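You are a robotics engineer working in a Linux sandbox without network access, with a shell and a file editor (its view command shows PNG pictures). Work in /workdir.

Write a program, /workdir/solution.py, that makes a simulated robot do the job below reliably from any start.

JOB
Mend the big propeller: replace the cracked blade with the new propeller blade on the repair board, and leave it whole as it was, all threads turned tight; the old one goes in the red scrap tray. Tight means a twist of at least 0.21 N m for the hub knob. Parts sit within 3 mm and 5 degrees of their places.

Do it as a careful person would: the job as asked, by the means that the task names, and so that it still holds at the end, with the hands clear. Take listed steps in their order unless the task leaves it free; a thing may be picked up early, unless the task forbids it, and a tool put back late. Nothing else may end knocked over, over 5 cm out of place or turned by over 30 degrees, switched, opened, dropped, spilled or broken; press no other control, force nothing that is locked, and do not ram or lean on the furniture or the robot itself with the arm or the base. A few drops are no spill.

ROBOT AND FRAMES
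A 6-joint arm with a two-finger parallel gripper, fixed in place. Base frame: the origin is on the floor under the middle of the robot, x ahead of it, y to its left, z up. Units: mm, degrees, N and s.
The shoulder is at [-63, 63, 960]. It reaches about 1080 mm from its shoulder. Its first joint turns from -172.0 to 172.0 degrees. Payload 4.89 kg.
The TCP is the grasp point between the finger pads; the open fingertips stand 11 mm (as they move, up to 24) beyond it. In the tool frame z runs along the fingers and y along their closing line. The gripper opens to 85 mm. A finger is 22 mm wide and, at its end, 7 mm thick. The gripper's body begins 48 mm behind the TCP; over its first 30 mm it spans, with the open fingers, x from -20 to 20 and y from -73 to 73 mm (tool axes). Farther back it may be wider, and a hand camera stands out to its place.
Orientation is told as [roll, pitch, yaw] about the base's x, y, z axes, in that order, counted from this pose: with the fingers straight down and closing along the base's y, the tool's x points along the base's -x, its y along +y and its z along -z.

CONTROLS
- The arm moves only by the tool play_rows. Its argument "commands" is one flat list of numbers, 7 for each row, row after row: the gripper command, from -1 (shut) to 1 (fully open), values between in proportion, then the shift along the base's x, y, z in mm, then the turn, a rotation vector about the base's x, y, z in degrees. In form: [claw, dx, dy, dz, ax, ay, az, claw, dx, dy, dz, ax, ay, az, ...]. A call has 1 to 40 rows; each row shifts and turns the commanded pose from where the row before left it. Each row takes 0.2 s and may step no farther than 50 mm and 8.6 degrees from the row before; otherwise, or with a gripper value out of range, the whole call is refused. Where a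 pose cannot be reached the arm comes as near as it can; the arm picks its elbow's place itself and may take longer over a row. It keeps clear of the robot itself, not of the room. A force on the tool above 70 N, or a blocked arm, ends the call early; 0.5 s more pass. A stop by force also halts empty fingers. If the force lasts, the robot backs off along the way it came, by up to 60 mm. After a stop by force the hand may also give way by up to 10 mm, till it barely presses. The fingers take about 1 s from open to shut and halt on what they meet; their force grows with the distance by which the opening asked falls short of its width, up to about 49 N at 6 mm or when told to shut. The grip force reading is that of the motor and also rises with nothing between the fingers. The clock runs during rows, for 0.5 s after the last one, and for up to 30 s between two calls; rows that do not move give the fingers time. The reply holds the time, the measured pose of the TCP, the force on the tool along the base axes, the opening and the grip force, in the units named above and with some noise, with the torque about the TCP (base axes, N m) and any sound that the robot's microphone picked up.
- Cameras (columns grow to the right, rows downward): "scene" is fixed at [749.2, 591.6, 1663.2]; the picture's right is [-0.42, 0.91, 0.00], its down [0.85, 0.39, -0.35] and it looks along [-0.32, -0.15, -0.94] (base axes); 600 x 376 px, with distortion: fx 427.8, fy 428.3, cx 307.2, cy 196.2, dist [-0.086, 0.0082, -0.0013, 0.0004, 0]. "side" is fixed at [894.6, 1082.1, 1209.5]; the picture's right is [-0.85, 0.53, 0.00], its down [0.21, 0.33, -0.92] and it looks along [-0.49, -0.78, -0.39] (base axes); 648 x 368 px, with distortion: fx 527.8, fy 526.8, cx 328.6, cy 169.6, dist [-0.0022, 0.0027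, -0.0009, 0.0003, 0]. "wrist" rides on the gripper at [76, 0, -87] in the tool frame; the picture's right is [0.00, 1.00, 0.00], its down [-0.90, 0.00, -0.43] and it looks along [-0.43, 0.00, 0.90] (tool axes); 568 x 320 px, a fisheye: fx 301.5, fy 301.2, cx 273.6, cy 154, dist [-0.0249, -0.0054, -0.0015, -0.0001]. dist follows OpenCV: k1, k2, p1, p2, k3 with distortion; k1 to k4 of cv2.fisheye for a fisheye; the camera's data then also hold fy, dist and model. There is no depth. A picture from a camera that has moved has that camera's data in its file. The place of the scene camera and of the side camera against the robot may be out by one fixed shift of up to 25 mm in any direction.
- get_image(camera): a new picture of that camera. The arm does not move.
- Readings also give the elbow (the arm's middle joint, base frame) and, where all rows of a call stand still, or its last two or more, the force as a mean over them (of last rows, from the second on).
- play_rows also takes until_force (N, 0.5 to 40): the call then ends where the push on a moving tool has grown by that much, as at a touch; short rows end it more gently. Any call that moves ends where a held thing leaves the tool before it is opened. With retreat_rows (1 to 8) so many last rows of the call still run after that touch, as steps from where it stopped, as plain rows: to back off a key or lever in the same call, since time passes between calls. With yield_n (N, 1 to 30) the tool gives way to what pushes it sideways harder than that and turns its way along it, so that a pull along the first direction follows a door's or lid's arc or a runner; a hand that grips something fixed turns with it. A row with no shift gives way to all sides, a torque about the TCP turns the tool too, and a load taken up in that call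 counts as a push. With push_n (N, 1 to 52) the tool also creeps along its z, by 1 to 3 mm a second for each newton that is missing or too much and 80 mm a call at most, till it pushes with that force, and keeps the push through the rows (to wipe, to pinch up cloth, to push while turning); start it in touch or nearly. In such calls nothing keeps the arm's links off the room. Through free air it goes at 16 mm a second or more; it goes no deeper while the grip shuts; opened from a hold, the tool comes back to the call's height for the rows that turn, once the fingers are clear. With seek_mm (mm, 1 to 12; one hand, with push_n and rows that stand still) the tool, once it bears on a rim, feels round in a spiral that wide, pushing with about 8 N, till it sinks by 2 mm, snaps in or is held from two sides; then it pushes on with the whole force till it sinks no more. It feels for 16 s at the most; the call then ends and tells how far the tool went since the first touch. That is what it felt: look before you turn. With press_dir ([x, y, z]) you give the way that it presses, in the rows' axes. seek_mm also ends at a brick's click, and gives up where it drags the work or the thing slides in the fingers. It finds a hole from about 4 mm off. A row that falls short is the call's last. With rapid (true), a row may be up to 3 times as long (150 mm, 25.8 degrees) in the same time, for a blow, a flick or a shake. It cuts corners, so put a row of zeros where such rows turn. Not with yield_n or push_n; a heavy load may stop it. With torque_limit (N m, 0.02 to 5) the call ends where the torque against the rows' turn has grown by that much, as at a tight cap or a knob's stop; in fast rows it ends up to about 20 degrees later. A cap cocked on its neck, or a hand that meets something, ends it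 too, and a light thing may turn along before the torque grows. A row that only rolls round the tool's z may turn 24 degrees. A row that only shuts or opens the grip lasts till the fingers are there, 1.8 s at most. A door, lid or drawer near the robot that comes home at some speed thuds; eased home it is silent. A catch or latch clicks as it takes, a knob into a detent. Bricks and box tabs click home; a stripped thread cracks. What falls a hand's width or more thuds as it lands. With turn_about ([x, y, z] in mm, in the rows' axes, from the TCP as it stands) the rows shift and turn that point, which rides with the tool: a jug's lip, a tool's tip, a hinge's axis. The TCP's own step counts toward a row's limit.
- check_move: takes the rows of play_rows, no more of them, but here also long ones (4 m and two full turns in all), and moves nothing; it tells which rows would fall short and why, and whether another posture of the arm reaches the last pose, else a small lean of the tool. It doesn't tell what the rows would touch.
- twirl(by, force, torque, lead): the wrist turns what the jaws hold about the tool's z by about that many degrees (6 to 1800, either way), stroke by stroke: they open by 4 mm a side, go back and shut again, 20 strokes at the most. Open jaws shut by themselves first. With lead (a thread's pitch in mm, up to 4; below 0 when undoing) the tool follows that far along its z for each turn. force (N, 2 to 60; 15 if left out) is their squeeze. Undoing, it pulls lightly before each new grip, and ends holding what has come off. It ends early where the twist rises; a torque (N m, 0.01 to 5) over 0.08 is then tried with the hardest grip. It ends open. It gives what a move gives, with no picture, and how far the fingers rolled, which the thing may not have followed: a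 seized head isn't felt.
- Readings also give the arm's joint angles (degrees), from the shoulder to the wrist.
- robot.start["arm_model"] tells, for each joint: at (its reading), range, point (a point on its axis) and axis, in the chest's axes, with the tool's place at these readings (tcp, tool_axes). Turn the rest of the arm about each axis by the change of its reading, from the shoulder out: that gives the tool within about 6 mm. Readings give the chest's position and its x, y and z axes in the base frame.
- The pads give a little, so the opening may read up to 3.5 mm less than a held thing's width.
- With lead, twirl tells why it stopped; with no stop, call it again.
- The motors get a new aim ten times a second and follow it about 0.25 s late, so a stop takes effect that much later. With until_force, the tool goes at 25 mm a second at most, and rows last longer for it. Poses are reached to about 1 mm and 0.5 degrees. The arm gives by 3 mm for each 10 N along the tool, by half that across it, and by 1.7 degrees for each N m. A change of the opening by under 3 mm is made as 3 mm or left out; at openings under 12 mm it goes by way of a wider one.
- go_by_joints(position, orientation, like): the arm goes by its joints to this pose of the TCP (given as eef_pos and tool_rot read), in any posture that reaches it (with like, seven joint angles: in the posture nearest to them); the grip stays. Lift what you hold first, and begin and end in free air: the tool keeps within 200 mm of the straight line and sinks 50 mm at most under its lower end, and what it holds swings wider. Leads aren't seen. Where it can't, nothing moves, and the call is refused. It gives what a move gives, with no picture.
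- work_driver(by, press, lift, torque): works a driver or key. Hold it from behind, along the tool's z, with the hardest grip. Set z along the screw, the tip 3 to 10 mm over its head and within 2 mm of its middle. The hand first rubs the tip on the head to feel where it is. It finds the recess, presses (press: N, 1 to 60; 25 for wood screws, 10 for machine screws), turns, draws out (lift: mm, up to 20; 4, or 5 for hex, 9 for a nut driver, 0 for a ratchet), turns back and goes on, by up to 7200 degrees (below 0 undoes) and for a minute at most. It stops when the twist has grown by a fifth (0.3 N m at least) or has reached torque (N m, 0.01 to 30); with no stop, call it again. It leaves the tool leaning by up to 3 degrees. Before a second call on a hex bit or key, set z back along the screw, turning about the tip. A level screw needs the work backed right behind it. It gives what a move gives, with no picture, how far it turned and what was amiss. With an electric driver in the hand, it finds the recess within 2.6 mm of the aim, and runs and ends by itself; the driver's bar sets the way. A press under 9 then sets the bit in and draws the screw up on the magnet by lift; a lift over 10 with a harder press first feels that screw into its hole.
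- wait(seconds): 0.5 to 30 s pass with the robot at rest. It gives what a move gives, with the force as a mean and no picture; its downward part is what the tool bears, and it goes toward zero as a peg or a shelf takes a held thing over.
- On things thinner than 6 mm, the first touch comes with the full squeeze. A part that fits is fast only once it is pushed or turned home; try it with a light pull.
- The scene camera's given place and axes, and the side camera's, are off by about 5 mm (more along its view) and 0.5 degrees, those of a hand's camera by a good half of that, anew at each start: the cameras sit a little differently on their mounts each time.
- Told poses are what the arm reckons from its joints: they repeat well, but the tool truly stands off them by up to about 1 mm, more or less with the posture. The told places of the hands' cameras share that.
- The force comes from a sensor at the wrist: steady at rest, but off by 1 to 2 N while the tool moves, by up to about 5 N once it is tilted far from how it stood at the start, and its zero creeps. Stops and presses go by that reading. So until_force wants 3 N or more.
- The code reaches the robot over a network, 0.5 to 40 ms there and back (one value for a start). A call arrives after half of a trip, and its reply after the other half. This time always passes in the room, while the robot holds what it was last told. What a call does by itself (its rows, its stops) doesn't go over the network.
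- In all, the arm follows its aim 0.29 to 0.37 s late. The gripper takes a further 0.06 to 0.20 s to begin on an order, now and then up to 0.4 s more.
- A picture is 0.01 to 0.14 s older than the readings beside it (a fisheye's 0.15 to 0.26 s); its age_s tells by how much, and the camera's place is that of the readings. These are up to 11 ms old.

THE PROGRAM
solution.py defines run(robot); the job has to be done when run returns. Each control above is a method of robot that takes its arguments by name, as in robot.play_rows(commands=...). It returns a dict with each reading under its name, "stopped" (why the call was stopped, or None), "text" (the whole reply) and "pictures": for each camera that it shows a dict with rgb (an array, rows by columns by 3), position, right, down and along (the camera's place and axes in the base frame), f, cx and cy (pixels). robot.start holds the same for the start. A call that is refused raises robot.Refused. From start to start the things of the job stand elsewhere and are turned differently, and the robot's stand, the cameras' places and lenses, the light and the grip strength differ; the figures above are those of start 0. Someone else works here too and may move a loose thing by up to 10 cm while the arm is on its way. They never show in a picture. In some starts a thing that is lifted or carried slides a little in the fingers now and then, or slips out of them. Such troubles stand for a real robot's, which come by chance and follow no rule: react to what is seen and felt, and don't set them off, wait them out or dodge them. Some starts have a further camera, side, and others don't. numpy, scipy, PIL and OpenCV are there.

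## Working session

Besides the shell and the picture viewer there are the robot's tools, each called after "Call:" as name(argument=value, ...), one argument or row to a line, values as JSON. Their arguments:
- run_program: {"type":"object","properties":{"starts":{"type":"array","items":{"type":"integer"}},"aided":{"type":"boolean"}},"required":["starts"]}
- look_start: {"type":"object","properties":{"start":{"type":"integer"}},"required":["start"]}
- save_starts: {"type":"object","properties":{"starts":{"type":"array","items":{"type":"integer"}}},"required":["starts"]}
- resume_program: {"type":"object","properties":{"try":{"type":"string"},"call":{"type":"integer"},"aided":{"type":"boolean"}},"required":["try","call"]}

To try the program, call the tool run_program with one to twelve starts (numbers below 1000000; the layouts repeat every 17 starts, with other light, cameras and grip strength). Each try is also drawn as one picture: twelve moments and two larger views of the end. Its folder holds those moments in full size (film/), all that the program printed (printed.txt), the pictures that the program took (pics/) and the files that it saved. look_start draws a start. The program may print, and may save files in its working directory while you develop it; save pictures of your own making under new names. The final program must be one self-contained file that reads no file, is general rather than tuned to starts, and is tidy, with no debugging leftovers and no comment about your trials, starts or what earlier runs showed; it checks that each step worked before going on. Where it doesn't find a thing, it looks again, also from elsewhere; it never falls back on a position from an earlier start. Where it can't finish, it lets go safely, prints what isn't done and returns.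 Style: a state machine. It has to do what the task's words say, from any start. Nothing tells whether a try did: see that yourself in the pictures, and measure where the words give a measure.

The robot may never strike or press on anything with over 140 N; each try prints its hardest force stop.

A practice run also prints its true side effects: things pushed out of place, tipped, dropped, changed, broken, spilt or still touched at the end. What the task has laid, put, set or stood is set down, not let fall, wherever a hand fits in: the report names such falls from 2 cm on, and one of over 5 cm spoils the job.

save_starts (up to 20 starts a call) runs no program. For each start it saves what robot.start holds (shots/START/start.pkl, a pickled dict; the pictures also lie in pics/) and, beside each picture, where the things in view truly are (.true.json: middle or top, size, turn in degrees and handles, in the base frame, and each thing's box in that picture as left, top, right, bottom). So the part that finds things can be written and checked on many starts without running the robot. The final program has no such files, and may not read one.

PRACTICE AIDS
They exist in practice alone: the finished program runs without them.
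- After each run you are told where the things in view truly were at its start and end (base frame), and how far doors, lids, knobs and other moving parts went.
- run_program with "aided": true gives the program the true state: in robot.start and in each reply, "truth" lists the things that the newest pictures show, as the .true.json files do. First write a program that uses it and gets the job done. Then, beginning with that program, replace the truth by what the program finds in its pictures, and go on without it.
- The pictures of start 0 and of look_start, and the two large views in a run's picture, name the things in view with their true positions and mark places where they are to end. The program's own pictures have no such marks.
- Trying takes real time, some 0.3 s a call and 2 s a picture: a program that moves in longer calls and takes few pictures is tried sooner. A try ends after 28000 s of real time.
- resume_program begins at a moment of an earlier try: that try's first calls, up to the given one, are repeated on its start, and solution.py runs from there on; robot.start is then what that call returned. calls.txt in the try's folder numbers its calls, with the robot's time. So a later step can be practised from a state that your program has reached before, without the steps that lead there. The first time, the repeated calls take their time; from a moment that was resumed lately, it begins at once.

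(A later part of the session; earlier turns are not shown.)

Call:
run_program(
  starts=[1713,1714,1715,1716,1717,1718,1719,1720,1721,1722,1723,1724],
  aided=false,
)

```text
start 1713: the program ran to its end; ended at 752 s after 348 calls; force stops 0; side effects: none; picture: runs/039_start1713/film.png
truly, at the start (base frame, mm): propeller blade middle [599.0, 567.0, 812.0], turned 135.0 degrees; propeller blade middle [461.0, 536.0, 778.0], turned -45.0 degrees; hub yoke middle [668.0, 499.0, 820.0], turned -45.0 degrees; hub knob middle [668.0, 499.0, 832.0], turned -45.0 degrees; cracked blade middle [737.0, 430.0, 812.0], turned -45.0 degrees; scrap top [711.0, 286.0, 766.0], turned -45.0 degrees; red scrap tray middle [711.0, 286.0, 775.0], turned -45.0 degrees
truly, at the end (base frame, mm): propeller blade middle [599.0, 568.0, 812.0], turned 135.0 degrees; propeller blade middle [736.0, 429.0, 812.0], turned -46.0 degrees; hub yoke middle [668.0, 498.0, 820.0], turned -45.0 degrees; hub knob middle [668.0, 498.0, 832.0], turned -149.0 degrees; cracked blade middle [713.0, 284.0, 772.0], turned -45.0 degrees; scrap top [711.0, 286.0, 766.0], turned -45.0 degrees; propeller stand middle [668.0, 498.0, 797.0], turned -45.0 degrees; repair board middle [626.0, 456.0, 767.0], turned -45.0 degrees; red scrap tray middle [711.0, 286.0, 775.0], turned -45.0 degrees; lock nut middle [751.0, 672.0, 877.0], turned -45.0 degrees; aisle side propeller middle [736.0, 679.0, 870.0], turned -45.0 degrees; aisle side small motor middle [751.0, 672.0, 857.0], turned to 0.0 degrees (shut 0.0, open 360.0); lock nut middle [948.0, 620.0, 877.0], turned -45.0 degrees; outer propeller middle [948.0, 604.0, 870.0], turned -45.0 degrees; outer small motor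 middle [948.0, 620.0, 857.0], turned to -0.0 degrees (shut 0.0, open 360.0); phone middle [711.0, 816.0, 828.0], turned -48.0 degrees
truly, parts that move: aisle side small motor turns from 0 (shut) to 360 (open) degrees: 0 at the start, 0 to 0 on the way, 0 at the end; outer small motor turns from 0 (shut) to 360 (open) degrees: -0 at the start, -0 to -0 on the way, -0 at the end; battery strap turns from 0 (shut) to 150 (open) degrees: -0 at the start, -0 to -0 on the way, -0 at the end; receiver channel button slides from 0 (shut) to 1 (open) mm: -0 at the start, -0 to -0 on the way, -0 at the end; receiver record button slides from 0 (shut) to 1 (open) mm: -0 at the start, -0 to -0 on the way, -0 at the end; inner whip aerial turns from 0 (shut) to 75 (open) degrees: -0 at the start, -0 to -0 on the way, -0 at the end; phone power button slides from 0 (shut) to 1 (open) mm: -0 at the start, -0 to -0 on the way, -0 at the end; aisle side heavy motor turns from 0 (shut) to 360 (open) degrees: 0 at the start, 0 to 0 on the way, 0 at the end
The propeller is mended.

start 1714: the program ran to its end; ended at 968 s after 442 calls; force stops 0; side effects: none; picture: runs/039_start1714/film.png
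truly, at the start (base frame, mm): propeller blade middle [634.0, 674.0, 812.0], turned 135.0 degrees; propeller blade middle [496.0, 642.0, 778.0], turned -45.0 degrees; hub yoke middle [703.0, 605.0, 820.0], turned -45.0 degrees; hub knob middle [703.0, 605.0, 832.0], turned -45.0 degrees; cracked blade middle [772.0, 536.0, 812.0], turned -45.0 degrees; scrap top [746.0, 393.0, 766.0], turned -45.0 degrees; red scrap tray middle [746.0, 393.0, 775.0], turned -45.0 degrees
truly, at the end (base frame, mm): propeller blade middle [635.0, 675.0, 812.0], turned 134.0 degrees; propeller blade middle [771.0, 536.0, 812.0], turned -45.0 degrees; hub yoke middle [702.0, 605.0, 820.0], turned -45.0 degrees; hub knob middle [703.0, 605.0, 832.0], turned 145.0 degrees; cracked blade middle [746.0, 391.0, 772.0], turned -45.0 degrees; scrap top [746.0, 393.0, 766.0], turned -45.0 degrees; propeller stand middle [703.0, 605.0, 797.0], turned -45.0 degrees; repair board middle [661.0, 562.0, 767.0], turned -45.0 degrees; red scrap tray middle [746.0, 393.0, 775.0], turned -45.0 degrees; lock nut middle [786.0, 779.0, 877.0], turned -45.0 degrees; aisle side propeller middle [771.0, 786.0, 870.0], turned -45.0 degrees; aisle side small motor middle [786.0, 779.0, 857.0], turned to 0.0 degrees (shut 0.0, open 360.0); lock nut middle [983.0, 726.0, 877.0], turned -45.0 degrees; outer propeller middle [983.0, 710.0, 870.0], turned -45.0 degrees; outer small motor middle [983.0, 726.0, 857.0], turned to -0.0 degrees (shut 0.0, open 360.0); phone middle [746.0, 922.0, 828.0], turned -48.0 degrees
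truly, parts that move: aisle side small motor turns from 0 (shut) to 360 (open) degrees: 0 at the start, 0 to 0 on the way, 0 at the end; outer small motor turns from 0 (shut) to 360 (open) degrees: -0 at the start, -0 to -0 on the way, -0 at the end; battery strap turns from 0 (shut) to 150 (open) degrees: -0 at the start, -0 to -0 on the way, -0 at the end; receiver power button slides from 0 (shut) to 1 (open) mm: -0 at the start, -0 to -0 on the way, -0 at the end; receiver search button slides from 0 (shut) to 1 (open) mm: -0 at the start, -0 to -0 on the way, -0 at the end; receiver band button slides from 0 (shut) to 1 (open) mm: -0 at the start, -0 to -0 on the way, -0 at the end; phone power button slides from 0 (shut) to 1 (open) mm: -0 at the start, -0 to -0 on the way, -0 at the end; aisle side heavy motor turns from 0 (shut) to 360 (open) degrees: 0 at the start, 0 to 0 on the way, 0 at the end
The propeller is mended.

start 1715: the program ran to its end; ended at 814 s after 379 calls; force stops 0; side effects: none; picture: runs/039_start1715/film.png
truly, at the start (base frame, mm): propeller blade middle [599.0, 567.0, 812.0], turned 135.0 degrees; propeller blade middle [461.0, 536.0, 778.0], turned -45.0 degrees; hub yoke middle [668.0, 499.0, 820.0], turned -45.0 degrees; hub knob middle [668.0, 499.0, 832.0], turned -45.0 degrees; cracked blade middle [737.0, 430.0, 812.0], turned -45.0 degrees; scrap top [711.0, 286.0, 766.0], turned -45.0 degrees
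truly, at the end (base frame, mm): propeller blade middle [600.0, 568.0, 812.0], turned 134.0 degrees; propeller blade middle [736.0, 429.0, 812.0], turned -45.0 degrees; hub yoke middle [668.0, 498.0, 820.0], turned -45.0 degrees; hub knob middle [668.0, 498.0, 832.0], turned 38.0 degrees; cracked blade middle [711.0, 285.0, 772.0], turned -45.0 degrees; scrap top [711.0, 286.0, 766.0], turned -45.0 degrees; propeller stand middle [668.0, 498.0, 797.0], turned -45.0 degrees; repair board middle [626.0, 456.0, 767.0], turned -45.0 degrees; red scrap tray middle [711.0, 286.0, 775.0], turned -45.0 degrees; lock nut middle [751.0, 672.0, 877.0], turned -45.0 degrees; aisle side propeller middle [736.0, 679.0, 870.0], turned -45.0 degrees; aisle side small motor middle [751.0, 672.0, 857.0], turned to 0.0 degrees (shut 0.0, open 360.0); lock nut middle [948.0, 620.0, 877.0], turned -45.0 degrees; outer propeller middle [948.0, 604.0, 870.0], turned -45.0 degrees; outer small motor middle [948.0, 620.0, 857.0], turned to -0.0 degrees (shut 0.0, open 360.0); phone middle [711.0, 816.0, 828.0], turned -48.0 degrees
truly, parts that move: aisle side small motor turns from 0 (shut) to 360 (open) degrees: 0 at the start, 0 to 0 on the way, 0 at the end; outer small motor turns from 0 (shut) to 360 (open) degrees: -0 at the start, -0 to -0 on the way, -0 at the end; battery strap turns from 0 (shut) to 150 (open) degrees: -0 at the start, -0 to -0 on the way, -0 at the end; phone stand turns from 0 (shut) to 44 (open) degrees: 44 at the start, 44 to 44 on the way, 44 at the end; receiver power button slides from 0 (shut) to 1 (open) mm: -0 at the start, -0 to -0 on the way, -0 at the end; receiver search button slides from 0 (shut) to 1 (open) mm: -0 at the start, -0 to -0 on the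 way, -0 at the end; receiver band button slides from 0 (shut) to 1 (open) mm: -0 at the start, -0 to -0 on the way, -0 at the end; receiver channel button slides from 0 (shut) to 1 (open) mm: -0 at the start, -0 to -0 on the way, -0 at the end
unscrew_knob: the part slipped out of the fingers
The propeller is mended.

start 1716: the program ran to its end; ended at 757 s after 346 calls; force stops 0; side effects: none; picture: runs/039_start1716/film.png
truly, at the start (base frame, mm): propeller blade middle [599.0, 568.0, 812.0], turned 135.0 degrees; propeller blade middle [461.0, 536.0, 778.0], turned -45.0 degrees; hub yoke middle [668.0, 499.0, 820.0], turned -45.0 degrees; hub knob middle [668.0, 499.0, 832.0], turned -45.0 degrees; cracked blade middle [737.0, 430.0, 812.0], turned -45.0 degrees; scrap top [711.0, 287.0, 766.0], turned -45.0 degrees; red scrap tray middle [711.0, 287.0, 775.0], turned -45.0 degrees; repair board middle [626.0, 456.0, 767.0], turned -45.0 degrees
truly, at the end (base frame, mm): propeller blade middle [599.0, 568.0, 812.0], turned 135.0 degrees; propeller blade middle [736.0, 429.0, 812.0], turned -46.0 degrees; hub yoke middle [668.0, 498.0, 820.0], turned -45.0 degrees; hub knob middle [668.0, 498.0, 832.0], turned -156.0 degrees; cracked blade middle [711.0, 286.0, 772.0], turned -45.0 degrees; scrap top [711.0, 287.0, 766.0], turned -45.0 degrees; propeller stand middle [668.0, 498.0, 797.0], turned -45.0 degrees; repair board middle [626.0, 456.0, 767.0], turned -45.0 degrees; red scrap tray middle [711.0, 287.0, 775.0], turned -45.0 degrees; lock nut middle [751.0, 673.0, 877.0], turned -45.0 degrees; aisle side propeller middle [735.0, 680.0, 870.0], turned -45.0 degrees; aisle side small motor middle [751.0,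 673.0, 857.0], turned to 0.0 degrees (shut 0.0, open 360.0); lock nut middle [948.0, 620.0, 877.0], turned -45.0 degrees; outer propeller middle [948.0, 604.0, 870.0], turned -45.0 degrees; outer small motor middle [948.0, 620.0, 857.0], turned to -0.0 degrees (shut 0.0, open 360.0); phone middle [711.0, 816.0, 828.0], turned -48.0 degrees
truly, parts that move: aisle side small motor turns from 0 (shut) to 360 (open) degrees: 0 at the start, 0 to 0 on the way, 0 at the end; outer small motor turns from 0 (shut) to 360 (open) degrees: -0 at the start, -0 to -0 on the way, -0 at the end; battery strap turns from 0 (shut) to 150 (open) degrees: -0 at the start, -0 to -0 on the way, -0 at the end; receiver power button slides from 0 (shut) to 1 (open) mm: -0 at the start, -0 to -0 on the way, -0 at the end; receiver search button slides from 0 (shut) to 1 (open) mm: -0 at the start, -0 to -0 on the way, -0 at the end; phone power button slides from 0 (shut) to 1 (open) mm: -0 at the start, -0 to -0 on the way, -0 at the end; aisle side heavy motor turns from 0 (shut) to 360 (open) degrees: 0 at the start, 0 to 0 on the way, 0 at the end; receiver record button slides from 0 (shut) to 1 (open) mm: -0 at the start, -0 to -0 on the way, -0 at the end
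The propeller is mended.

start 1717: the program ran to its end; ended at 787 s after 346 calls; force stops 0; side effects: none; picture: runs/039_start1717/film.png
truly, at the start (base frame, mm): propeller blade middle [564.0, 674.0, 812.0], turned 135.0 degrees; propeller blade middle [426.0, 642.0, 778.0], turned -45.0 degrees; hub yoke middle [633.0, 605.0, 820.0], turned -45.0 degrees; hub knob middle [633.0, 605.0, 832.0], turned -45.0 degrees; cracked blade middle [702.0, 536.0, 812.0], turned -45.0 degrees; scrap top [675.0, 392.0, 766.0], turned -45.0 degrees
truly, at the end (base frame, mm): propeller blade middle [564.0, 674.0, 812.0], turned 134.0 degrees; propeller blade middle [701.0, 535.0, 812.0], turned -46.0 degrees; hub yoke middle [633.0, 604.0, 820.0], turned -45.0 degrees; hub knob middle [633.0, 604.0, 832.0], turned -155.0 degrees; cracked blade middle [676.0, 390.0, 772.0], turned -45.0 degrees; scrap top [675.0, 392.0, 766.0], turned -45.0 degrees; propeller stand middle [633.0, 604.0, 797.0], turned -45.0 degrees; repair board middle [590.0, 562.0, 767.0], turned -45.0 degrees; red scrap tray middle [675.0, 392.0, 775.0], turned -45.0 degrees; lock nut middle [716.0, 778.0, 877.0], turned -45.0 degrees; aisle side propeller middle [700.0, 785.0, 870.0], turned -45.0 degrees; aisle side small motor middle [716.0, 778.0, 857.0], turned to 0.0 degrees (shut 0.0, open 360.0); lock nut middle [913.0, 726.0, 877.0], turned -45.0 degrees; outer propeller middle [913.0, 710.0, 870.0], turned -45.0 degrees; outer small motor middle [913.0, 726.0, 857.0], turned to -0.0 degrees (shut 0.0, open 360.0); phone middle [676.0, 922.0, 828.0], turned -48.0 degrees
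truly, parts that move: aisle side small motor turns from 0 (shut) to 360 (open) degrees: 0 at the start, 0 to 0 on the way, 0 at the end; outer small motor turns from 0 (shut) to 360 (open) degrees: -0 at the start, -0 to -0 on the way, -0 at the end; battery strap turns from 0 (shut) to 150 (open) degrees: -0 at the start, -0 to -0 on the way, -0 at the end; receiver power button slides from 0 (shut) to 1 (open) mm: -0 at the start, -0 to -0 on the way, -0 at the end; receiver search button slides from 0 (shut) to 1 (open) mm: -0 at the start, -0 to -0 on the way, -0 at the end; receiver band button slides from 0 (shut) to 1 (open) mm: -0 at the start, -0 to -0 on the way, -0 at the end; receiver channel button slides from 0 (shut) to 1 (open) mm: -0 at the start, -0 to -0 on the way, -0 at the end; inner whip aerial turns from 0 (shut) to 75 (open) degrees: -0 at the start, -0 to -0 on the way, -0 at the end
The propeller is mended.

start 1718: the program ran to its end; ended at 777 s after 347 calls; force stops 0; side effects: none; picture: runs/039_start1718/film.png
truly, at the start (base frame, mm): propeller blade middle [670.0, 567.0, 812.0], turned 135.0 degrees; propeller blade middle [532.0, 536.0, 778.0], turned -45.0 degrees; hub yoke middle [739.0, 499.0, 820.0], turned -45.0 degrees; hub knob middle [739.0, 499.0, 832.0], turned -45.0 degrees; cracked blade middle [808.0, 430.0, 812.0], turned -45.0 degrees; scrap top [781.0, 286.0, 766.0], turned -45.0 degrees
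truly, at the end (base frame, mm): propeller blade middle [670.0, 567.0, 812.0], turned 135.0 degrees; propeller blade middle [807.0, 429.0, 812.0], turned -46.0 degrees; hub yoke middle [738.0, 498.0, 820.0], turned -45.0 degrees; hub knob middle [739.0, 498.0, 832.0], turned -156.0 degrees; cracked blade middle [783.0, 284.0, 772.0], turned -45.0 degrees; scrap top [781.0, 286.0, 766.0], turned -45.0 degrees; propeller stand middle [739.0, 498.0, 797.0], turned -45.0 degrees; repair board middle [696.0, 456.0, 767.0], turned -45.0 degrees; red scrap tray middle [781.0, 286.0, 775.0], turned -45.0 degrees; lock nut middle [822.0, 672.0, 877.0], turned -45.0 degrees; aisle side propeller middle [806.0, 679.0, 870.0], turned -45.0 degrees; aisle side small motor middle [822.0, 672.0, 857.0], turned to 0.0 degrees (shut 0.0, open 360.0); lock nut middle [1019.0, 620.0, 877.0], turned -45.0 degrees; outer propeller middle [1019.0, 604.0, 870.0], turned -45.0 degrees; outer small motor middle [1019.0, 620.0, 857.0], turned to -0.0 degrees (shut 0.0, open 360.0); phone middle [782.0, 816.0, 828.0], turned -48.0 degrees
truly, parts that move: aisle side small motor turns from 0 (shut) to 360 (open) degrees: 0 at the start, 0 to 0 on the way, 0 at the end; outer small motor turns from 0 (shut) to 360 (open) degrees: -0 at the start, -0 to -0 on the way, -0 at the end; battery strap turns from 0 (shut) to 150 (open) degrees: -0 at the start, -0 to -0 on the way, -0 at the end; receiver power button slides from 0 (shut) to 1 (open) mm: -0 at the start, -0 to -0 on the way, -0 at the end; phone stand turns from 0 (shut) to 44 (open) degrees: 44 at the start, 44 to 44 on the way, 44 at the end; receiver search button slides from 0 (shut) to 1 (open) mm: -0 at the start, -0 to -0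 on the way, -0 at the end; phone power button slides from 0 (shut) to 1 (open) mm: -0 at the start, -0 to -0 on the way, -0 at the end; aisle side heavy motor turns from 0 (shut) to 360 (open) degrees: 0 at the start, 0 to 0 on the way, 0 at the end
The propeller is mended.

start 1719: the program ran to its end; ended at 787 s after 348 calls; force stops 0; side effects: none; picture: runs/039_start1719/film.png
truly, at the start (base frame, mm): propeller blade middle [635.0, 603.0, 812.0], turned 135.0 degrees; propeller blade middle [497.0, 571.0, 778.0], turned -45.0 degrees; hub yoke middle [704.0, 534.0, 820.0], turned -45.0 degrees; hub knob middle [704.0, 534.0, 832.0], turned -45.0 degrees; cracked blade middle [773.0, 465.0, 812.0], turned -45.0 degrees; scrap top [746.0, 322.0, 766.0], turned -45.0 degrees
truly, at the end (base frame, mm): propeller blade middle [635.0, 603.0, 812.0], turned 134.0 degrees; propeller blade middle [772.0, 464.0, 812.0], turned -46.0 degrees; hub yoke middle [703.0, 534.0, 820.0], turned -45.0 degrees; hub knob middle [703.0, 534.0, 832.0], turned -155.0 degrees; cracked blade middle [747.0, 320.0, 772.0], turned -45.0 degrees; scrap top [746.0, 322.0, 766.0], turned -45.0 degrees; propeller stand middle [703.0, 534.0, 797.0], turned -45.0 degrees; repair board middle [661.0, 491.0, 767.0], turned -45.0 degrees; red scrap tray middle [746.0, 322.0, 775.0], turned -45.0 degrees; lock nut middle [787.0, 708.0, 877.0], turned -45.0 degrees; aisle side propeller middle [771.0, 715.0, 870.0], turned -45.0 degrees; aisle side small motor middle [787.0, 708.0, 857.0], turned to 0.0 degrees (shut 0.0, open 360.0); lock nut middle [984.0, 655.0, 877.0], turned -45.0 degrees; outer propeller middle [983.0, 639.0, 870.0], turned -45.0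 degrees; outer small motor middle [984.0, 655.0, 857.0], turned to -0.0 degrees (shut 0.0, open 360.0); phone middle [747.0, 851.0, 828.0], turned -48.0 degrees
truly, parts that move: aisle side small motor turns from 0 (shut) to 360 (open) degrees: 0 at the start, 0 to 0 on the way, 0 at the end; outer small motor turns from 0 (shut) to 360 (open) degrees: -0 at the start, -0 to -0 on the way, -0 at the end; battery strap turns from 0 (shut) to 150 (open) degrees: -0 at the start, -0 to -0 on the way, -0 at the end; receiver record button slides from 0 (shut) to 1 (open) mm: -0 at the start, -0 to -0 on the way, -0 at the end; phone power button slides from 0 (shut) to 1 (open) mm: -0 at the start, -0 to -0 on the way, -0 at the end; aisle side heavy motor turns from 0 (shut) to 360 (open) degrees: 0 at the start, 0 to 0 on the way, 0 at the end; inner whip aerial turns from 0 (shut) to 75 (open) degrees: -0 at the start, -0 to -0 on the way, -0 at the end; receiver band button slides from 0 (shut) to 1 (open) mm: -0 at the start, -0 to -0 on the way, -0 at the end
The propeller is mended.

start 1720: the program ran to its end; ended at 827 s after 386 calls; force stops 0; side effects: none; picture: runs/039_start1720/film.png
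truly, at the start (base frame, mm): propeller blade middle [705.0, 603.0, 812.0], turned 135.0 degrees; propeller blade middle [567.0, 571.0, 778.0], turned -45.0 degrees; hub yoke middle [774.0, 534.0, 820.0], turned -45.0 degrees; hub knob middle [774.0, 534.0, 832.0], turned -45.0 degrees; cracked blade middle [843.0, 465.0, 812.0], turned -45.0 degrees; scrap top [817.0, 322.0, 766.0], turned -45.0 degrees
truly, at the end (base frame, mm): propeller blade middle [706.0, 603.0, 812.0], turned 135.0 degrees; propeller blade middle [843.0, 464.0, 812.0], turned -46.0 degrees; hub yoke middle [775.0, 534.0, 820.0], turned -45.0 degrees; hub knob middle [774.0, 534.0, 832.0], turned -155.0 degrees; cracked blade middle [817.0, 321.0, 772.0], turned -45.0 degrees; scrap top [817.0, 322.0, 766.0], turned -45.0 degrees; propeller stand middle [774.0, 534.0, 797.0], turned -45.0 degrees; repair board middle [732.0, 491.0, 767.0], turned -45.0 degrees; red scrap tray middle [817.0, 322.0, 775.0], turned -45.0 degrees; lock nut middle [857.0, 708.0, 877.0], turned -45.0 degrees; aisle side propeller middle [842.0, 715.0, 870.0], turned -45.0 degrees; aisle side small motor middle [857.0, 708.0, 857.0], turned to 0.0 degrees (shut 0.0, open 360.0); lock nut middle [1054.0, 655.0, 877.0], turned -45.0 degrees; outer propeller middle [1054.0, 639.0, 870.0], turned -45.0 degrees; outer small motor middle [1054.0, 655.0, 857.0], turned to -0.0 degrees (shut 0.0, open 360.0); phone middle [818.0, 851.0, 828.0], turned -48.0 degrees
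truly, parts that move: aisle side small motor turns from 0 (shut) to 360 (open) degrees: 0 at the start, 0 to 0 on the way, 0 at the end; outer small motor turns from 0 (shut) to 360 (open) degrees: -0 at the start, -0 to -0 on the way, -0 at the end; battery strap turns from 0 (shut) to 150 (open) degrees: -0 at the start, -0 to -0 on the way, -0 at the end; phone stand turns from 0 (shut) to 44 (open) degrees: 44 at the start, 44 to 44 on the way, 44 at the end; receiver power button slides from 0 (shut) to 1 (open) mm: -0 at the start, -0 to -0 on the way, -0 at the end; receiver search button slides from 0 (shut) to 1 (open) mm: -0 at the start, -0 to -0 on the way, -0 at the end; phone power button slides from 0 (shut) to 1 (open) mm: -0 at the start, -0 to -0 on the way, -0 at the end; aisle side heavy motor turns from 0 (shut) to 360 (open) degrees: 0 at the start, 0 to 0 on the way, 0 at the end
fit_blade: the part slipped out of the fingers
The propeller is mended.

start 1721: the program ran to its end; ended at 931 s after 423 calls; force stops 0; side effects: none; picture: runs/039_start1721/film.png
truly, at the start (base frame, mm): propeller blade middle [635.0, 532.0, 812.0], turned 135.0 degrees; propeller blade middle [497.0, 500.0, 778.0], turned -45.0 degrees; hub yoke middle [704.0, 463.0, 820.0], turned -45.0 degrees; hub knob middle [704.0, 463.0, 832.0], turned -45.0 degrees; cracked blade middle [773.0, 394.0, 812.0], turned -45.0 degrees; scrap top [746.0, 251.0, 766.0], turned -45.0 degrees; red scrap tray middle [746.0, 251.0, 775.0], turned -45.0 degrees; repair board middle [661.0, 421.0, 767.0], turned -45.0 degrees
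truly, at the end (base frame, mm): propeller blade middle [634.0, 532.0, 812.0], turned 135.0 degrees; propeller blade middle [771.0, 393.0, 812.0], turned -46.0 degrees; hub yoke middle [703.0, 463.0, 820.0], turned -45.0 degrees; hub knob middle [703.0, 463.0, 832.0], turned -156.0 degrees; cracked blade middle [747.0, 249.0, 772.0], turned -45.0 degrees; scrap top [746.0, 251.0, 766.0], turned -45.0 degrees; propeller stand middle [703.0, 463.0, 797.0], turned -45.0 degrees; repair board middle [661.0, 421.0, 767.0], turned -45.0 degrees; red scrap tray middle [746.0, 251.0, 775.0], turned -45.0 degrees; lock nut middle [787.0, 637.0, 877.0], turned -45.0 degrees; aisle side propeller middle [771.0, 644.0, 870.0], turned -45.0 degrees; aisle side small motor middle [787.0, 637.0, 857.0], turned to 0.0 degrees (shut 0.0, open 360.0); lock nut middle [984.0, 584.0, 877.0], turned -45.0 degrees; outer propeller middle [983.0, 569.0, 870.0], turned -45.0 degrees; outer small motor middle [984.0, 584.0, 857.0], turned to -0.0 degrees (shut 0.0, open 360.0); phone middle [747.0, 781.0, 828.0], turned -48.0 degrees
truly, parts that move: aisle side small motor turns from 0 (shut) to 360 (open) degrees: 0 at the start, 0 to 0 on the way, 0 at the end; outer small motor turns from 0 (shut) to 360 (open) degrees: -0 at the start, -0 to -0 on the way, -0 at the end; battery strap turns from 0 (shut) to 150 (open) degrees: -0 at the start, -0 to -0 on the way, -0 at the end; phone stand turns from 0 (shut) to 44 (open) degrees: 44 at the start, 44 to 44 on the way, 44 at the end; receiver power button slides from 0 (shut) to 1 (open) mm: -0 at the start, -0 to -0 on the way, -0 at the end; receiver search button slides from 0 (shut) to 1 (open) mm: -0 at the start, -0 to -0 on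 the way, -0 at the end; phone power button slides from 0 (shut) to 1 (open) mm: -0 at the start, -0 to -0 on the way, -0 at the end; aisle side heavy motor turns from 0 (shut) to 360 (open) degrees: 0 at the start, 0 to 0 on the way, 0 at the end
The propeller is mended.

start 1722: the program ran to its end; ended at 755 s after 347 calls; force stops 0; side effects: none; picture: runs/039_start1722/film.png
truly, at the start (base frame, mm): propeller blade middle [635.0, 674.0, 812.0], turned 135.0 degrees; propeller blade middle [497.0, 642.0, 778.0], turned -45.0 degrees; hub yoke middle [704.0, 605.0, 820.0], turned -45.0 degrees; hub knob middle [704.0, 605.0, 832.0], turned -45.0 degrees; cracked blade middle [773.0, 536.0, 812.0], turned -45.0 degrees; scrap top [746.0, 392.0, 766.0], turned -45.0 degrees
truly, at the end (base frame, mm): propeller blade middle [635.0, 674.0, 812.0], turned 135.0 degrees; propeller blade middle [771.0, 535.0, 812.0], turned -46.0 degrees; hub yoke middle [703.0, 604.0, 820.0], turned -45.0 degrees; hub knob middle [703.0, 604.0, 832.0], turned -154.0 degrees; cracked blade middle [747.0, 391.0, 772.0], turned -45.0 degrees; scrap top [746.0, 392.0, 766.0], turned -45.0 degrees; propeller stand middle [703.0, 604.0, 797.0], turned -45.0 degrees; repair board middle [661.0, 562.0, 767.0], turned -45.0 degrees; red scrap tray middle [746.0, 392.0, 775.0], turned -45.0 degrees; lock nut middle [787.0, 778.0, 877.0], turned -45.0 degrees; aisle side propeller middle [771.0, 785.0, 870.0], turned -45.0 degrees; aisle side small motor middle [787.0, 778.0, 857.0], turned to 0.0 degrees (shut 0.0, open 360.0); lock nut middle [984.0, 726.0, 877.0], turned -45.0 degrees; outer propeller middle [983.0, 710.0, 870.0], turned -45.0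 degrees; outer small motor middle [984.0, 726.0, 857.0], turned to -0.0 degrees (shut 0.0, open 360.0); phone middle [747.0, 922.0, 828.0], turned -48.0 degrees
truly, parts that move: aisle side small motor turns from 0 (shut) to 360 (open) degrees: 0 at the start, 0 to 0 on the way, 0 at the end; outer small motor turns from 0 (shut) to 360 (open) degrees: -0 at the start, -0 to -0 on the way, -0 at the end; battery strap turns from 0 (shut) to 150 (open) degrees: -0 at the start, -0 to -0 on the way, -0 at the end; receiver power button slides from 0 (shut) to 1 (open) mm: -0 at the start, -0 to -0 on the way, -0 at the end; receiver search button slides from 0 (shut) to 1 (open) mm: -0 at the start, -0 to -0 on the way, -0 at the end; receiver band button slides from 0 (shut) to 1 (open) mm: -0 at the start, -0 to -0 on the way, -0 at the end; inner whip aerial turns from 0 (shut) to 75 (open) degrees: -0 at the start, -0 to -0 on the way, -0 at the end; phone power button slides from 0 (shut) to 1 (open) mm: -0 at the start, -0 to -0 on the way, -0 at the end
The propeller is mended.

start 1723: the program ran to its end; ended at 749 s after 347 calls; force stops 0; side effects: none; picture: runs/039_start1723/film.png
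truly, at the start (base frame, mm): propeller blade middle [599.0, 568.0, 812.0], turned 135.0 degrees; propeller blade middle [461.0, 536.0, 778.0], turned -45.0 degrees; hub yoke middle [668.0, 499.0, 820.0], turned -45.0 degrees; hub knob middle [668.0, 499.0, 832.0], turned -45.0 degrees; cracked blade middle [737.0, 430.0, 812.0], turned -45.0 degrees; scrap top [711.0, 287.0, 766.0], turned -45.0 degrees; red scrap tray middle [711.0, 287.0, 775.0], turned -45.0 degrees
truly, at the end (base frame, mm): propeller blade middle [599.0, 568.0, 812.0], turned 135.0 degrees; propeller blade middle [736.0, 429.0, 812.0], turned -46.0 degrees; hub yoke middle [668.0, 498.0, 820.0], turned -45.0 degrees; hub knob middle [668.0, 498.0, 832.0], turned -155.0 degrees; cracked blade middle [712.0, 285.0, 772.0], turned -45.0 degrees; scrap top [711.0, 287.0, 766.0], turned -45.0 degrees; propeller stand middle [668.0, 498.0, 797.0], turned -45.0 degrees; repair board middle [626.0, 456.0, 767.0], turned -45.0 degrees; red scrap tray middle [711.0, 287.0, 775.0], turned -45.0 degrees; lock nut middle [751.0, 673.0, 877.0], turned -45.0 degrees; aisle side propeller middle [735.0, 680.0, 870.0], turned -45.0 degrees; aisle side small motor middle [751.0, 673.0, 857.0], turned to 0.0 degrees (shut 0.0, open 360.0); lock nut middle [948.0, 620.0, 877.0], turned -45.0 degrees; outer propeller middle [948.0, 604.0, 870.0], turned -45.0 degrees; outer small motor middle [948.0, 620.0, 857.0], turned to -0.0 degrees (shut 0.0, open 360.0); phone middle [711.0, 816.0, 828.0], turned -48.0 degrees
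truly, parts that move: aisle side small motor turns from 0 (shut) to 360 (open) degrees: 0 at the start, 0 to 0 on the way, 0 at the end; outer small motor turns from 0 (shut) to 360 (open) degrees: -0 at the start, -0 to -0 on the way, -0 at the end; battery strap turns from 0 (shut) to 150 (open) degrees: -0 at the start, -0 to -0 on the way, -0 at the end; phone stand turns from 0 (shut) to 44 (open) degrees: 44 at the start, 44 to 44 on the way, 44 at the end; receiver power button slides from 0 (shut) to 1 (open) mm: -0 at the start, -0 to -0 on the way, -0 at the end; receiver search button slides from 0 (shut) to 1 (open) mm: -0 at the start, -0 to -0 on the way, -0 at the end; phone power button slides from 0 (shut) to 1 (open) mm: -0 at the start, -0 to -0 on the way, -0 at the end; aisle side heavy motor turns from 0 (shut) to 360 (open) degrees: 0 at the start, 0 to 0 on the way, 0 at the end
The propeller is mended.

start 1724: the program ran to its end; ended at 979 s after 457 calls; force stops 0; side effects: none; picture: runs/039_start1724/film.png
truly, at the start (base frame, mm): propeller blade middle [564.0, 674.0, 812.0], turned 135.0 degrees; propeller blade middle [426.0, 642.0, 778.0], turned -45.0 degrees; hub yoke middle [633.0, 605.0, 820.0], turned -45.0 degrees; hub knob middle [633.0, 605.0, 832.0], turned -45.0 degrees; cracked blade middle [702.0, 536.0, 812.0], turned -45.0 degrees; scrap top [675.0, 392.0, 766.0], turned -45.0 degrees; red scrap tray middle [675.0, 392.0, 775.0], turned -45.0 degrees
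truly, at the end (base frame, mm): propeller blade middle [564.0, 673.0, 812.0], turned 135.0 degrees; propeller blade middle [700.0, 535.0, 812.0], turned -46.0 degrees; hub yoke middle [633.0, 604.0, 820.0], turned -45.0 degrees; hub knob middle [633.0, 604.0, 832.0], turned -155.0 degrees; cracked blade middle [677.0, 391.0, 772.0], turned -45.0 degrees; scrap top [675.0, 392.0, 766.0], turned -45.0 degrees; propeller stand middle [633.0, 604.0, 797.0], turned -45.0 degrees; repair board middle [590.0, 562.0, 767.0], turned -45.0 degrees; red scrap tray middle [675.0, 392.0, 775.0], turned -45.0 degrees; lock nut middle [716.0, 778.0, 877.0], turned -45.0 degrees; aisle side propeller middle [700.0, 785.0, 870.0], turned -45.0 degrees; aisle side small motor middle [716.0, 778.0, 857.0], turned to 0.0 degrees (shut 0.0, open 360.0); lock nut middle [913.0, 726.0, 877.0], turned -45.0 degrees; outer propeller middle [913.0, 710.0, 870.0], turned -45.0 degrees; outer small motor middle [913.0, 726.0, 857.0], turned to -0.0 degrees (shut 0.0, open 360.0); phone middle [676.0, 922.0, 828.0], turned -48.0 degrees
truly, parts that move: aisle side small motor turns from 0 (shut) to 360 (open) degrees: 0 at the start, 0 to 0 on the way, 0 at the end; outer small motor turns from 0 (shut) to 360 (open) degrees: -0 at the start, -0 to -0 on the way, -0 at the end; battery strap turns from 0 (shut) to 150 (open) degrees: -0 at the start, -0 to -0 on the way, -0 at the end; phone stand turns from 0 (shut) to 44 (open) degrees: 44 at the start, 44 to 44 on the way, 44 at the end; inner whip aerial turns from 0 (shut) to 75 (open) degrees: -0 at the start, -0 to -0 on the way, -0 at the end; receiver search button slides from 0 (shut) to 1 (open) mm: -0 at the start, -0 to -0 on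 the way, -0 at the end; receiver band button slides from 0 (shut) to 1 (open) mm: -0 at the start, -0 to -0 on the way, -0 at the end; phone power button slides from 0 (shut) to 1 (open) mm: -0 at the start, -0 to -0 on the way, -0 at the end
scrap_blade: the part slipped out of the fingers
The propeller is mended.
```

```bash
cd /workdir; ls runs/039_start1714; head -5 runs/039_start1714/calls.txt | cut -c1-200; for s in 1714 1715 1721 1716; do echo == $s; grep -n twirl runs/039_start$s/calls.txt | cut -c1-220; done
```

```text
calls.txt
film
film.png
pics
printed.txt
solution.py
1 1.5 s play_rows
2 1.6 s check_move
3 4.8 s play_rows
4 5.9 s play_rows
5 5.9 s get_image
== 1714
84:84 153.8 s twirl
86:86 217.8 s twirl
88:88 265.7 s twirl
299:299 582.9 s twirl
301:301 648.3 s twirl
303:303 687.1 s twirl
322:322 723.2 s twirl
323:323 735.8 s twirl
324:324 748.3 s twirl
343:343 794.0 s twirl
390:390 873.5 s twirl
409:409 908.9 s twirl
410:410 921.3 s twirl
411:411 934.0 s twirl
== 1715
76:76 150.7 s twirl
78:78 216.2 s twirl
80:80 264.2 s twirl
323:323 613.4 s twirl
325:325 678.9 s twirl
327:327 717.0 s twirl
346:346 753.8 s twirl
347:347 766.7 s twirl
348:348 779.1 s twirl
== 1721
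75:75 145.8 s twirl
77:77 210.0 s twirl
79:79 257.6 s twirl
292:292 565.5 s twirl
294:294 630.1 s twirl
296:296 666.8 s twirl
315:315 701.5 s twirl
316:316 714.2 s twirl
317:317 726.8 s twirl
336:336 770.6 s twirl
371:371 837.2 s twirl
390:390 872.2 s twirl
391:391 884.9 s twirl
392:392 897.2 s twirl
== 1716
75:75 144.2 s twirl
77:77 207.9 s twirl
79:79 254.3 s twirl
290:290 563.9 s twirl
292:292 627.1 s twirl
294:294 663.5 s twirl
313:313 698.2 s twirl
314:314 710.5 s twirl
315:315 723.1 s twirl
```

```bash
cd /workdir && cat meas.py end.py drop.py dev.py mk.sh mkres.py rp.sh lg.sh
```

```text
# ================= measure the knob's twist at the end of a try
def run(robot):
    arm=Arm(robot); f=open('log.txt','w')
    def L(*a): f.write(' '.join(map(str,a))+'\n'); f.flush()
    def knob():
        t=robot.get_image(camera='wrist')['truth']; t=t['things'] if isinstance(t,dict) else t
        return [x for x in t if x['name']=='hub knob'][0]
    k=knob(); goal=level(np.add(k['centre'],[0,0,finger_reach(27)-3.5]),30)
    arm.open(42); arm.move(goal.raised(50)); arm.move(goal,5,touch=8); arm.hold(3)
    zero=arm.reply['moment'][2]
    arm.grip(27); L('start',k['yaw'],'zero',zero,'gap',arm.gap,arm.reply['grip_force'])
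    for i in range(14):
        r=robot.play_rows(commands=[-1,0,0,0,0,0,4.0]+[-1,0,0,0,0,0,0]*3); L('%.0f:%.0f:%.2f'%(r['tool_rot'][2]-30,knob()['yaw'],r['moment'][2]-zero))
    arm.take(r)
    for tq in (.32,.32,.32,.4,.5,.6,.8,1.0,1.4):
        arm.twirl(by=200,force=15,lead=PITCH,torque=tq); t=arm.reply['text']
        L('\n',tq,knob()['yaw'],t[t.index('fingers rolled')+15:].replace('\n',' ')[:110],'CRACK' if 'crack' in t else '')
        if 'crack' in t: break
    arm.open(42); arm.move(arm.aim.raised(50))


# ================= dev: log the knob's true angle after each tightening stroke, and probe how far it could go
_wrap(Mender,'balance_colours',lambda s,r:_L('  gains',np.round(s.arm.gains,3)))
def _ky(tag):
    t=_M[0].robot.r.get_image(camera='wrist')['truth']; t=t['things'] if isinstance(t,dict) else t
    _L('KY',tag,[x['yaw'] for x in t if x['name']=='hub knob'])
_wrap(Arm,'twirl',lambda s,r:'torque' in r and _ky('stop'))
_wrap(Arm,'grip',lambda s,r,*a:_M[0].visits['park_knob']==0 and _L('KY force',s.reply['grip_force']))
_run=run
def run(robot):
    _run(robot); m=_M[0]; a=m.arm
    a.open(42); m.go_round_knob(); zero=a.reply['moment'][2]; a.grip(27); out=[]
    for i in range(16):
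        r=robot.play_rows(commands=[-1,0,0,0,0,0,4.0]+[-1,0,0,0,0,0,0]*3)
        t=robot.get_image(camera='wrist')['truth']; t=t['things'] if isinstance(t,dict) else t
        out.append('%.0f:%.2f'%([x['yaw'] for x in t if x['name']=='hub knob'][0],zero-r['moment'][2]))
    _L('KY undo',' '.join(out))
    a.take(r); a.open(42); m.rise()


# ================= practice: let parts fall at random
TRIES=25
_R=np.random.default_rng(); _DROPS={}; _play=Arm.play
def _dplay(s,rows,**o):
    m=_M[0]
    key=(m.held,'new blade' in m.mounted)
    if s.load and m.held and m.hub is not None and any(abs(x)>1e-9 for x in rows[0][1:]) and _DROPS.get(key,0)<DROP_MAX and m.held in DROP_PARTS:
        p=s.aim.p.copy()
        for k,row in enumerate(rows[:39]):
            p=p+row[1:4]; q=m.hub.into(p); step=np.linalg.norm(row[1:4])
            chance=(0.02+0.012*step if 12<abs(q[1])<70 and q[2]>22 else 0.003+0.002*step)*DROP_RATE
            if _R.random()<chance:
                _DROPS[key]=_DROPS.get(key,0)+1
                claw=min(1,2*(s.gap+9)/85-1)
                rows=rows[:k]+[[claw]+list(r[1:]) for r in rows[k:k+2]]
                s.reply=s.robot.play_rows(commands=[float(x) for r in rows for x in r],**o)
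                s.reply=s.robot.play_rows(commands=[claw,0,0,0,0,0,0]*5)
                s.load=None; s.claw=claw; s.take(s.reply)
                _L('DROP',m.held,'at',np.round(m.hub.into((s.pose@m.grip).p)))
                raise Setback('dropped')
    return _play(s,rows,**o)
Arm.play=_dplay
def _short(s):
    _L('SHORT END'); s.arm.open(42); s.rise(); return 'done'
Mender.screw_knob_down=_short
_tw=Arm.twirl
Arm.twirl=lambda s,**o:_tw(s,**dict(o,by=min(o['by'],180)))
DROP_MAX=2; DROP_RATE=1.3; DROP_PARTS=('knob','yoke','cracked blade','new blade')


# ================= dev hooks
import builtins as _b, pickle as _pk, time as _tm, traceback as _tb
_LOG=open('log.txt','w'); _M=[None]; _N=[0]
def _L(*a):
    m=_M[0]; _LOG.write('%6.1f #%d '%(m.arm.reply['t'],_N[0])+' '.join(str(x) for x in a)+'\n'); _LOG.flush()
def print(*a): _L('PRINT',*a)
import warnings as _w; _w.simplefilter('ignore')
def _P(p): return '[%.1f %.1f %.1f|%.1f %.1f %.1f]'%(*p.p,*p.angles)
Pose.__repr__=_P
class _Rob:
    def __init__(s,r): s.r=r; s.start=r.start; s.Refused=r.Refused; s.k=0; s.truth={}
    def __getattr__(s,n):
        f=getattr(s.r,n)
        def g(**k):
            r=f(**k); _N[0]+=1
            if n=='check_move':
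                if 'would fall short' in r: _L('    short',r['text'][18:100])
                return r
            if n=='twirl': t=r['text']; _L('twirl',k['by'],t[t.index('fingers rolled'):].replace('\n',' '),r['eef_pos'],r['finger_gap'])
            elif r.get('stopped') and 'as much as' not in r['stopped']: _L('STOP',r['stopped'][:90],r['eef_pos'])
            for key in r:
                if 'sound' in key or 'hear' in key: _L('SOUND',r[key])
            if n=='get_image':
                m=_M[0]; t=r.get('truth'); t=(t['things'] if isinstance(t,dict) else t) or []
                s.truth=[x for x in t if x['name'] in('hub knob','hub yoke','cracked blade','propeller blade','red scrap tray')]
                _pk.dump({'pic':r['pictures'][k['camera']],'eef':m.arm.reply['eef_pos'],'rot':m.arm.reply['tool_rot'],'gap':m.arm.gap,'truth':s.truth,'mount':m.mount,'hub':m.hub and (m.hub.p,m.hub.R),'places':{a:(b.p,b.R) for a,b in m.places.items()},'held':m.held,'grip':m.grip and (m.grip.p,m.grip.R)},open('i%03d.pkl'%_N[0],'wb'))
            return r
        return g
_TN={'knob':'hub knob','yoke':'hub yoke','cracked blade':'cracked blade','new blade':'propeller blade','tray':'red scrap tray'}
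def _err(name,pose):
    c=pose.out([72.5,0,0] if 'blade' in name else [0,0,13] if name=='tray' else [0,0,-.3])
    t=[x for x in _M[0].robot.truth if x['name']==_TN[name]]
    if not t: return ''
    x=min(t,key=lambda x:np.linalg.norm(c-x['centre']))
    return 'err %s yaw %.0f tilt %s'%(np.round(c-x['centre'],1),x['yaw'],x['tilt'])
_S=[]
def _wrapf(name,after):
    f=globals()[name]
    def g(*a,**k): r=f(*a,**k); after(a,r); return r
    globals()[name]=g
_wrapf('adjust',lambda a,r:_S.append(round(r[0],2)))
_wrapf('spot',lambda a,r:len(a[0])==1 and _L('  spot',[(round(s,2),p) for s,p in r[:2]]))
def _wrap(cls,name,after=None,before=None):
    f=getattr(cls,name)
    def g(s,*a,**k):
        if before: before(s,*a)
        _S.clear(); r=f(s,*a,**k)
        if after: after(s,r,*a)
        return r
    setattr(cls,name,g)
for _n in 'survey unscrew_knob park_knob park_yoke scrap_blade fit_blade fit_yoke fit_knob screw_knob_down tighten_knob check straighten_blades'.split():
    _wrap(Mender,_n,before=lambda s,_n=_n:_L('==',_n))
_wrap(Mender,'inspect',lambda s,r,n,g,*a:_L('  inspect',n,r,max(_S),_S[-1],s.places.get(n),_err(n,s.places[n]) if r else g))
_wrap(Mender,'still_there',lambda s,r,n:_L('  there',n,r,_S,s.places[n],_err(n,s.places[n])))
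_wrapf('crack_marks',lambda a,r:r>0.003 and _L('  marks %.3f'%r))
_wrap(Mender,'blade_swing',lambda s,r,n:_L('  swing',n,_S,round(r,2)))
_wrap(Mender,'fit_mount',lambda s,r,*a:_L('  mount',_S,np.round(s.mount,2),s.hub))
_wrap(Mender,'measure_hub',lambda s,r,*a:_L('  hub',r,_S,s.hub))
_wrap(Mender,'measure_grip',lambda s,r,*a:_L('  grip',s.held,_S,s.grip,_err(s.held,s.arm.pose@s.grip)))
_wrap(Mender,'plan_grip',lambda s,r,*a:_L('  plan',a[0],r))
_wrap(Mender,'pushes',lambda s,r,*a:_L('  ways',[(round(wrap(f.yaw-s.hub.yaw)),np.round(w@s.hub.R)[:2].tolist()) for f,w in r[:3]]))
_wrap(Mender,'push_clear',lambda s,r,*a:_L('  pushed',a[0],s.hub.inverse()@s.arm.pose))
_wrap(Mender,'free_spot',lambda s,r,*a:_L('  free',s.hub.inverse()@r,'hand',s.hub.inverse()@s.hand_for(r)))
_wrap(Mender,'knob_top',lambda s,r,*a:_L('  top %.2f'%r))
_wrap(Mender,'let_go',before=lambda s,p:_L('  let go',s.held,p,'hand',s.arm.pose))
_wrap(Arm,'move',lambda s,r,g,*a:r and _L('    touch at',s.pose,'goal z %.1f'%g.p[2],s.reply['wrist_force']))
def run(robot):
    m=Mender(_Rob(robot)); _M[0]=m; t=_tm.process_time()
    try: m.run()
    except Exception: _L(_tb.format_exc()); raise
    _L('cpu %.0f'%(_tm.process_time()-t))
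#!/bin/bash
cd /workdir; cat core.py dev.py "$@" > solution.py; python3 -m py_compile solution.py
"""mkres.py run:call:state ... -> res.py, a harness that restores the program's knowledge for resume_program"""
import sys,glob,pickle,numpy as np
T={}
for a in sys.argv[1:]:
    run,call,state=a.split(':'); run=glob.glob('runs/'+run)[0]; call=int(call)
    fs=sorted(glob.glob(run+'/i*.pkl'),key=lambda f:int(f.split('/i')[-1][:-4])); ds=[(int(f.split('/i')[-1][:-4]),f) for f in fs]
    d=pickle.load(open([f for n,f in ds if n>call][0],'rb')); pl={}; rests=None
    for n,f in ds:
        if n>call+3: break
        p=pickle.load(open(f,'rb'))['places']; pl.update(p)
        if rests is None and 'new blade' in p: rests=p['new blade']
    pl.update(d['places']); L=lambda x:[np.round(y,5).tolist() for y in x]
    t=[float(l.split()[1]) for l in open(run+'/calls.txt') if int(l.split()[0])==call][0]
    T[t]=dict(state=state,hub=L(d['hub']),mount=np.round(d['mount'],3).tolist(),places={k:L(v) for k,v in pl.items()},rests=L(rests))
open('res.py','w').write('''

_T=%r
def _resume(m):
    t=_T[min(_T,key=lambda t:abs(t-m.robot.start['t']))]
    m.set_hub(Pose(*t['hub'])); m.mount=np.array(t['mount']); m.places={k:Pose(*v) for k,v in t['places'].items()}
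    m.mounted={k for k,p in m.places.items() if k in SEATS and np.linalg.norm(p.p-m.seat(k).p)<.7}
    m.fixed=[(Pose(*t['rests']),*b) for b in BLADE_RESTS]
    m.arm.claw=2*m.arm.gap/85-1; m.survey_view=m.overview(0)
    return t['state']
Mender.survey=_resume
'''%T)
python3 rep.py runs/$1_* | sed 's/there was no room for the fingers round the/noroom/; s/the part slipped out of the fingers/slip/g; s/ !#[0-9]* STOP stopped in row [0-9]*: the held thing left the tool; the *c*//g; s/ !#[0-9]* SOUND thud//g; s/the fingers did not/f.not/g' | tr -d '\n' | sed "s/$1_start/\n&/g; s/  #/ #/g" | cut -c1-900
#!/bin/bash
# lg.sh run [from call] [lines]
awk -v n="#${2:-0} " 'n=="#0 "||index($0,n){f=1} f' runs/$1/log.txt | grep -v "hub True\|== \|spot\|inspect tray\|marks" | sed 's/np.float64//g; s/there was no room for the fingers round the/noroom/' | cut -c8-150 | head -${3:-20}
```

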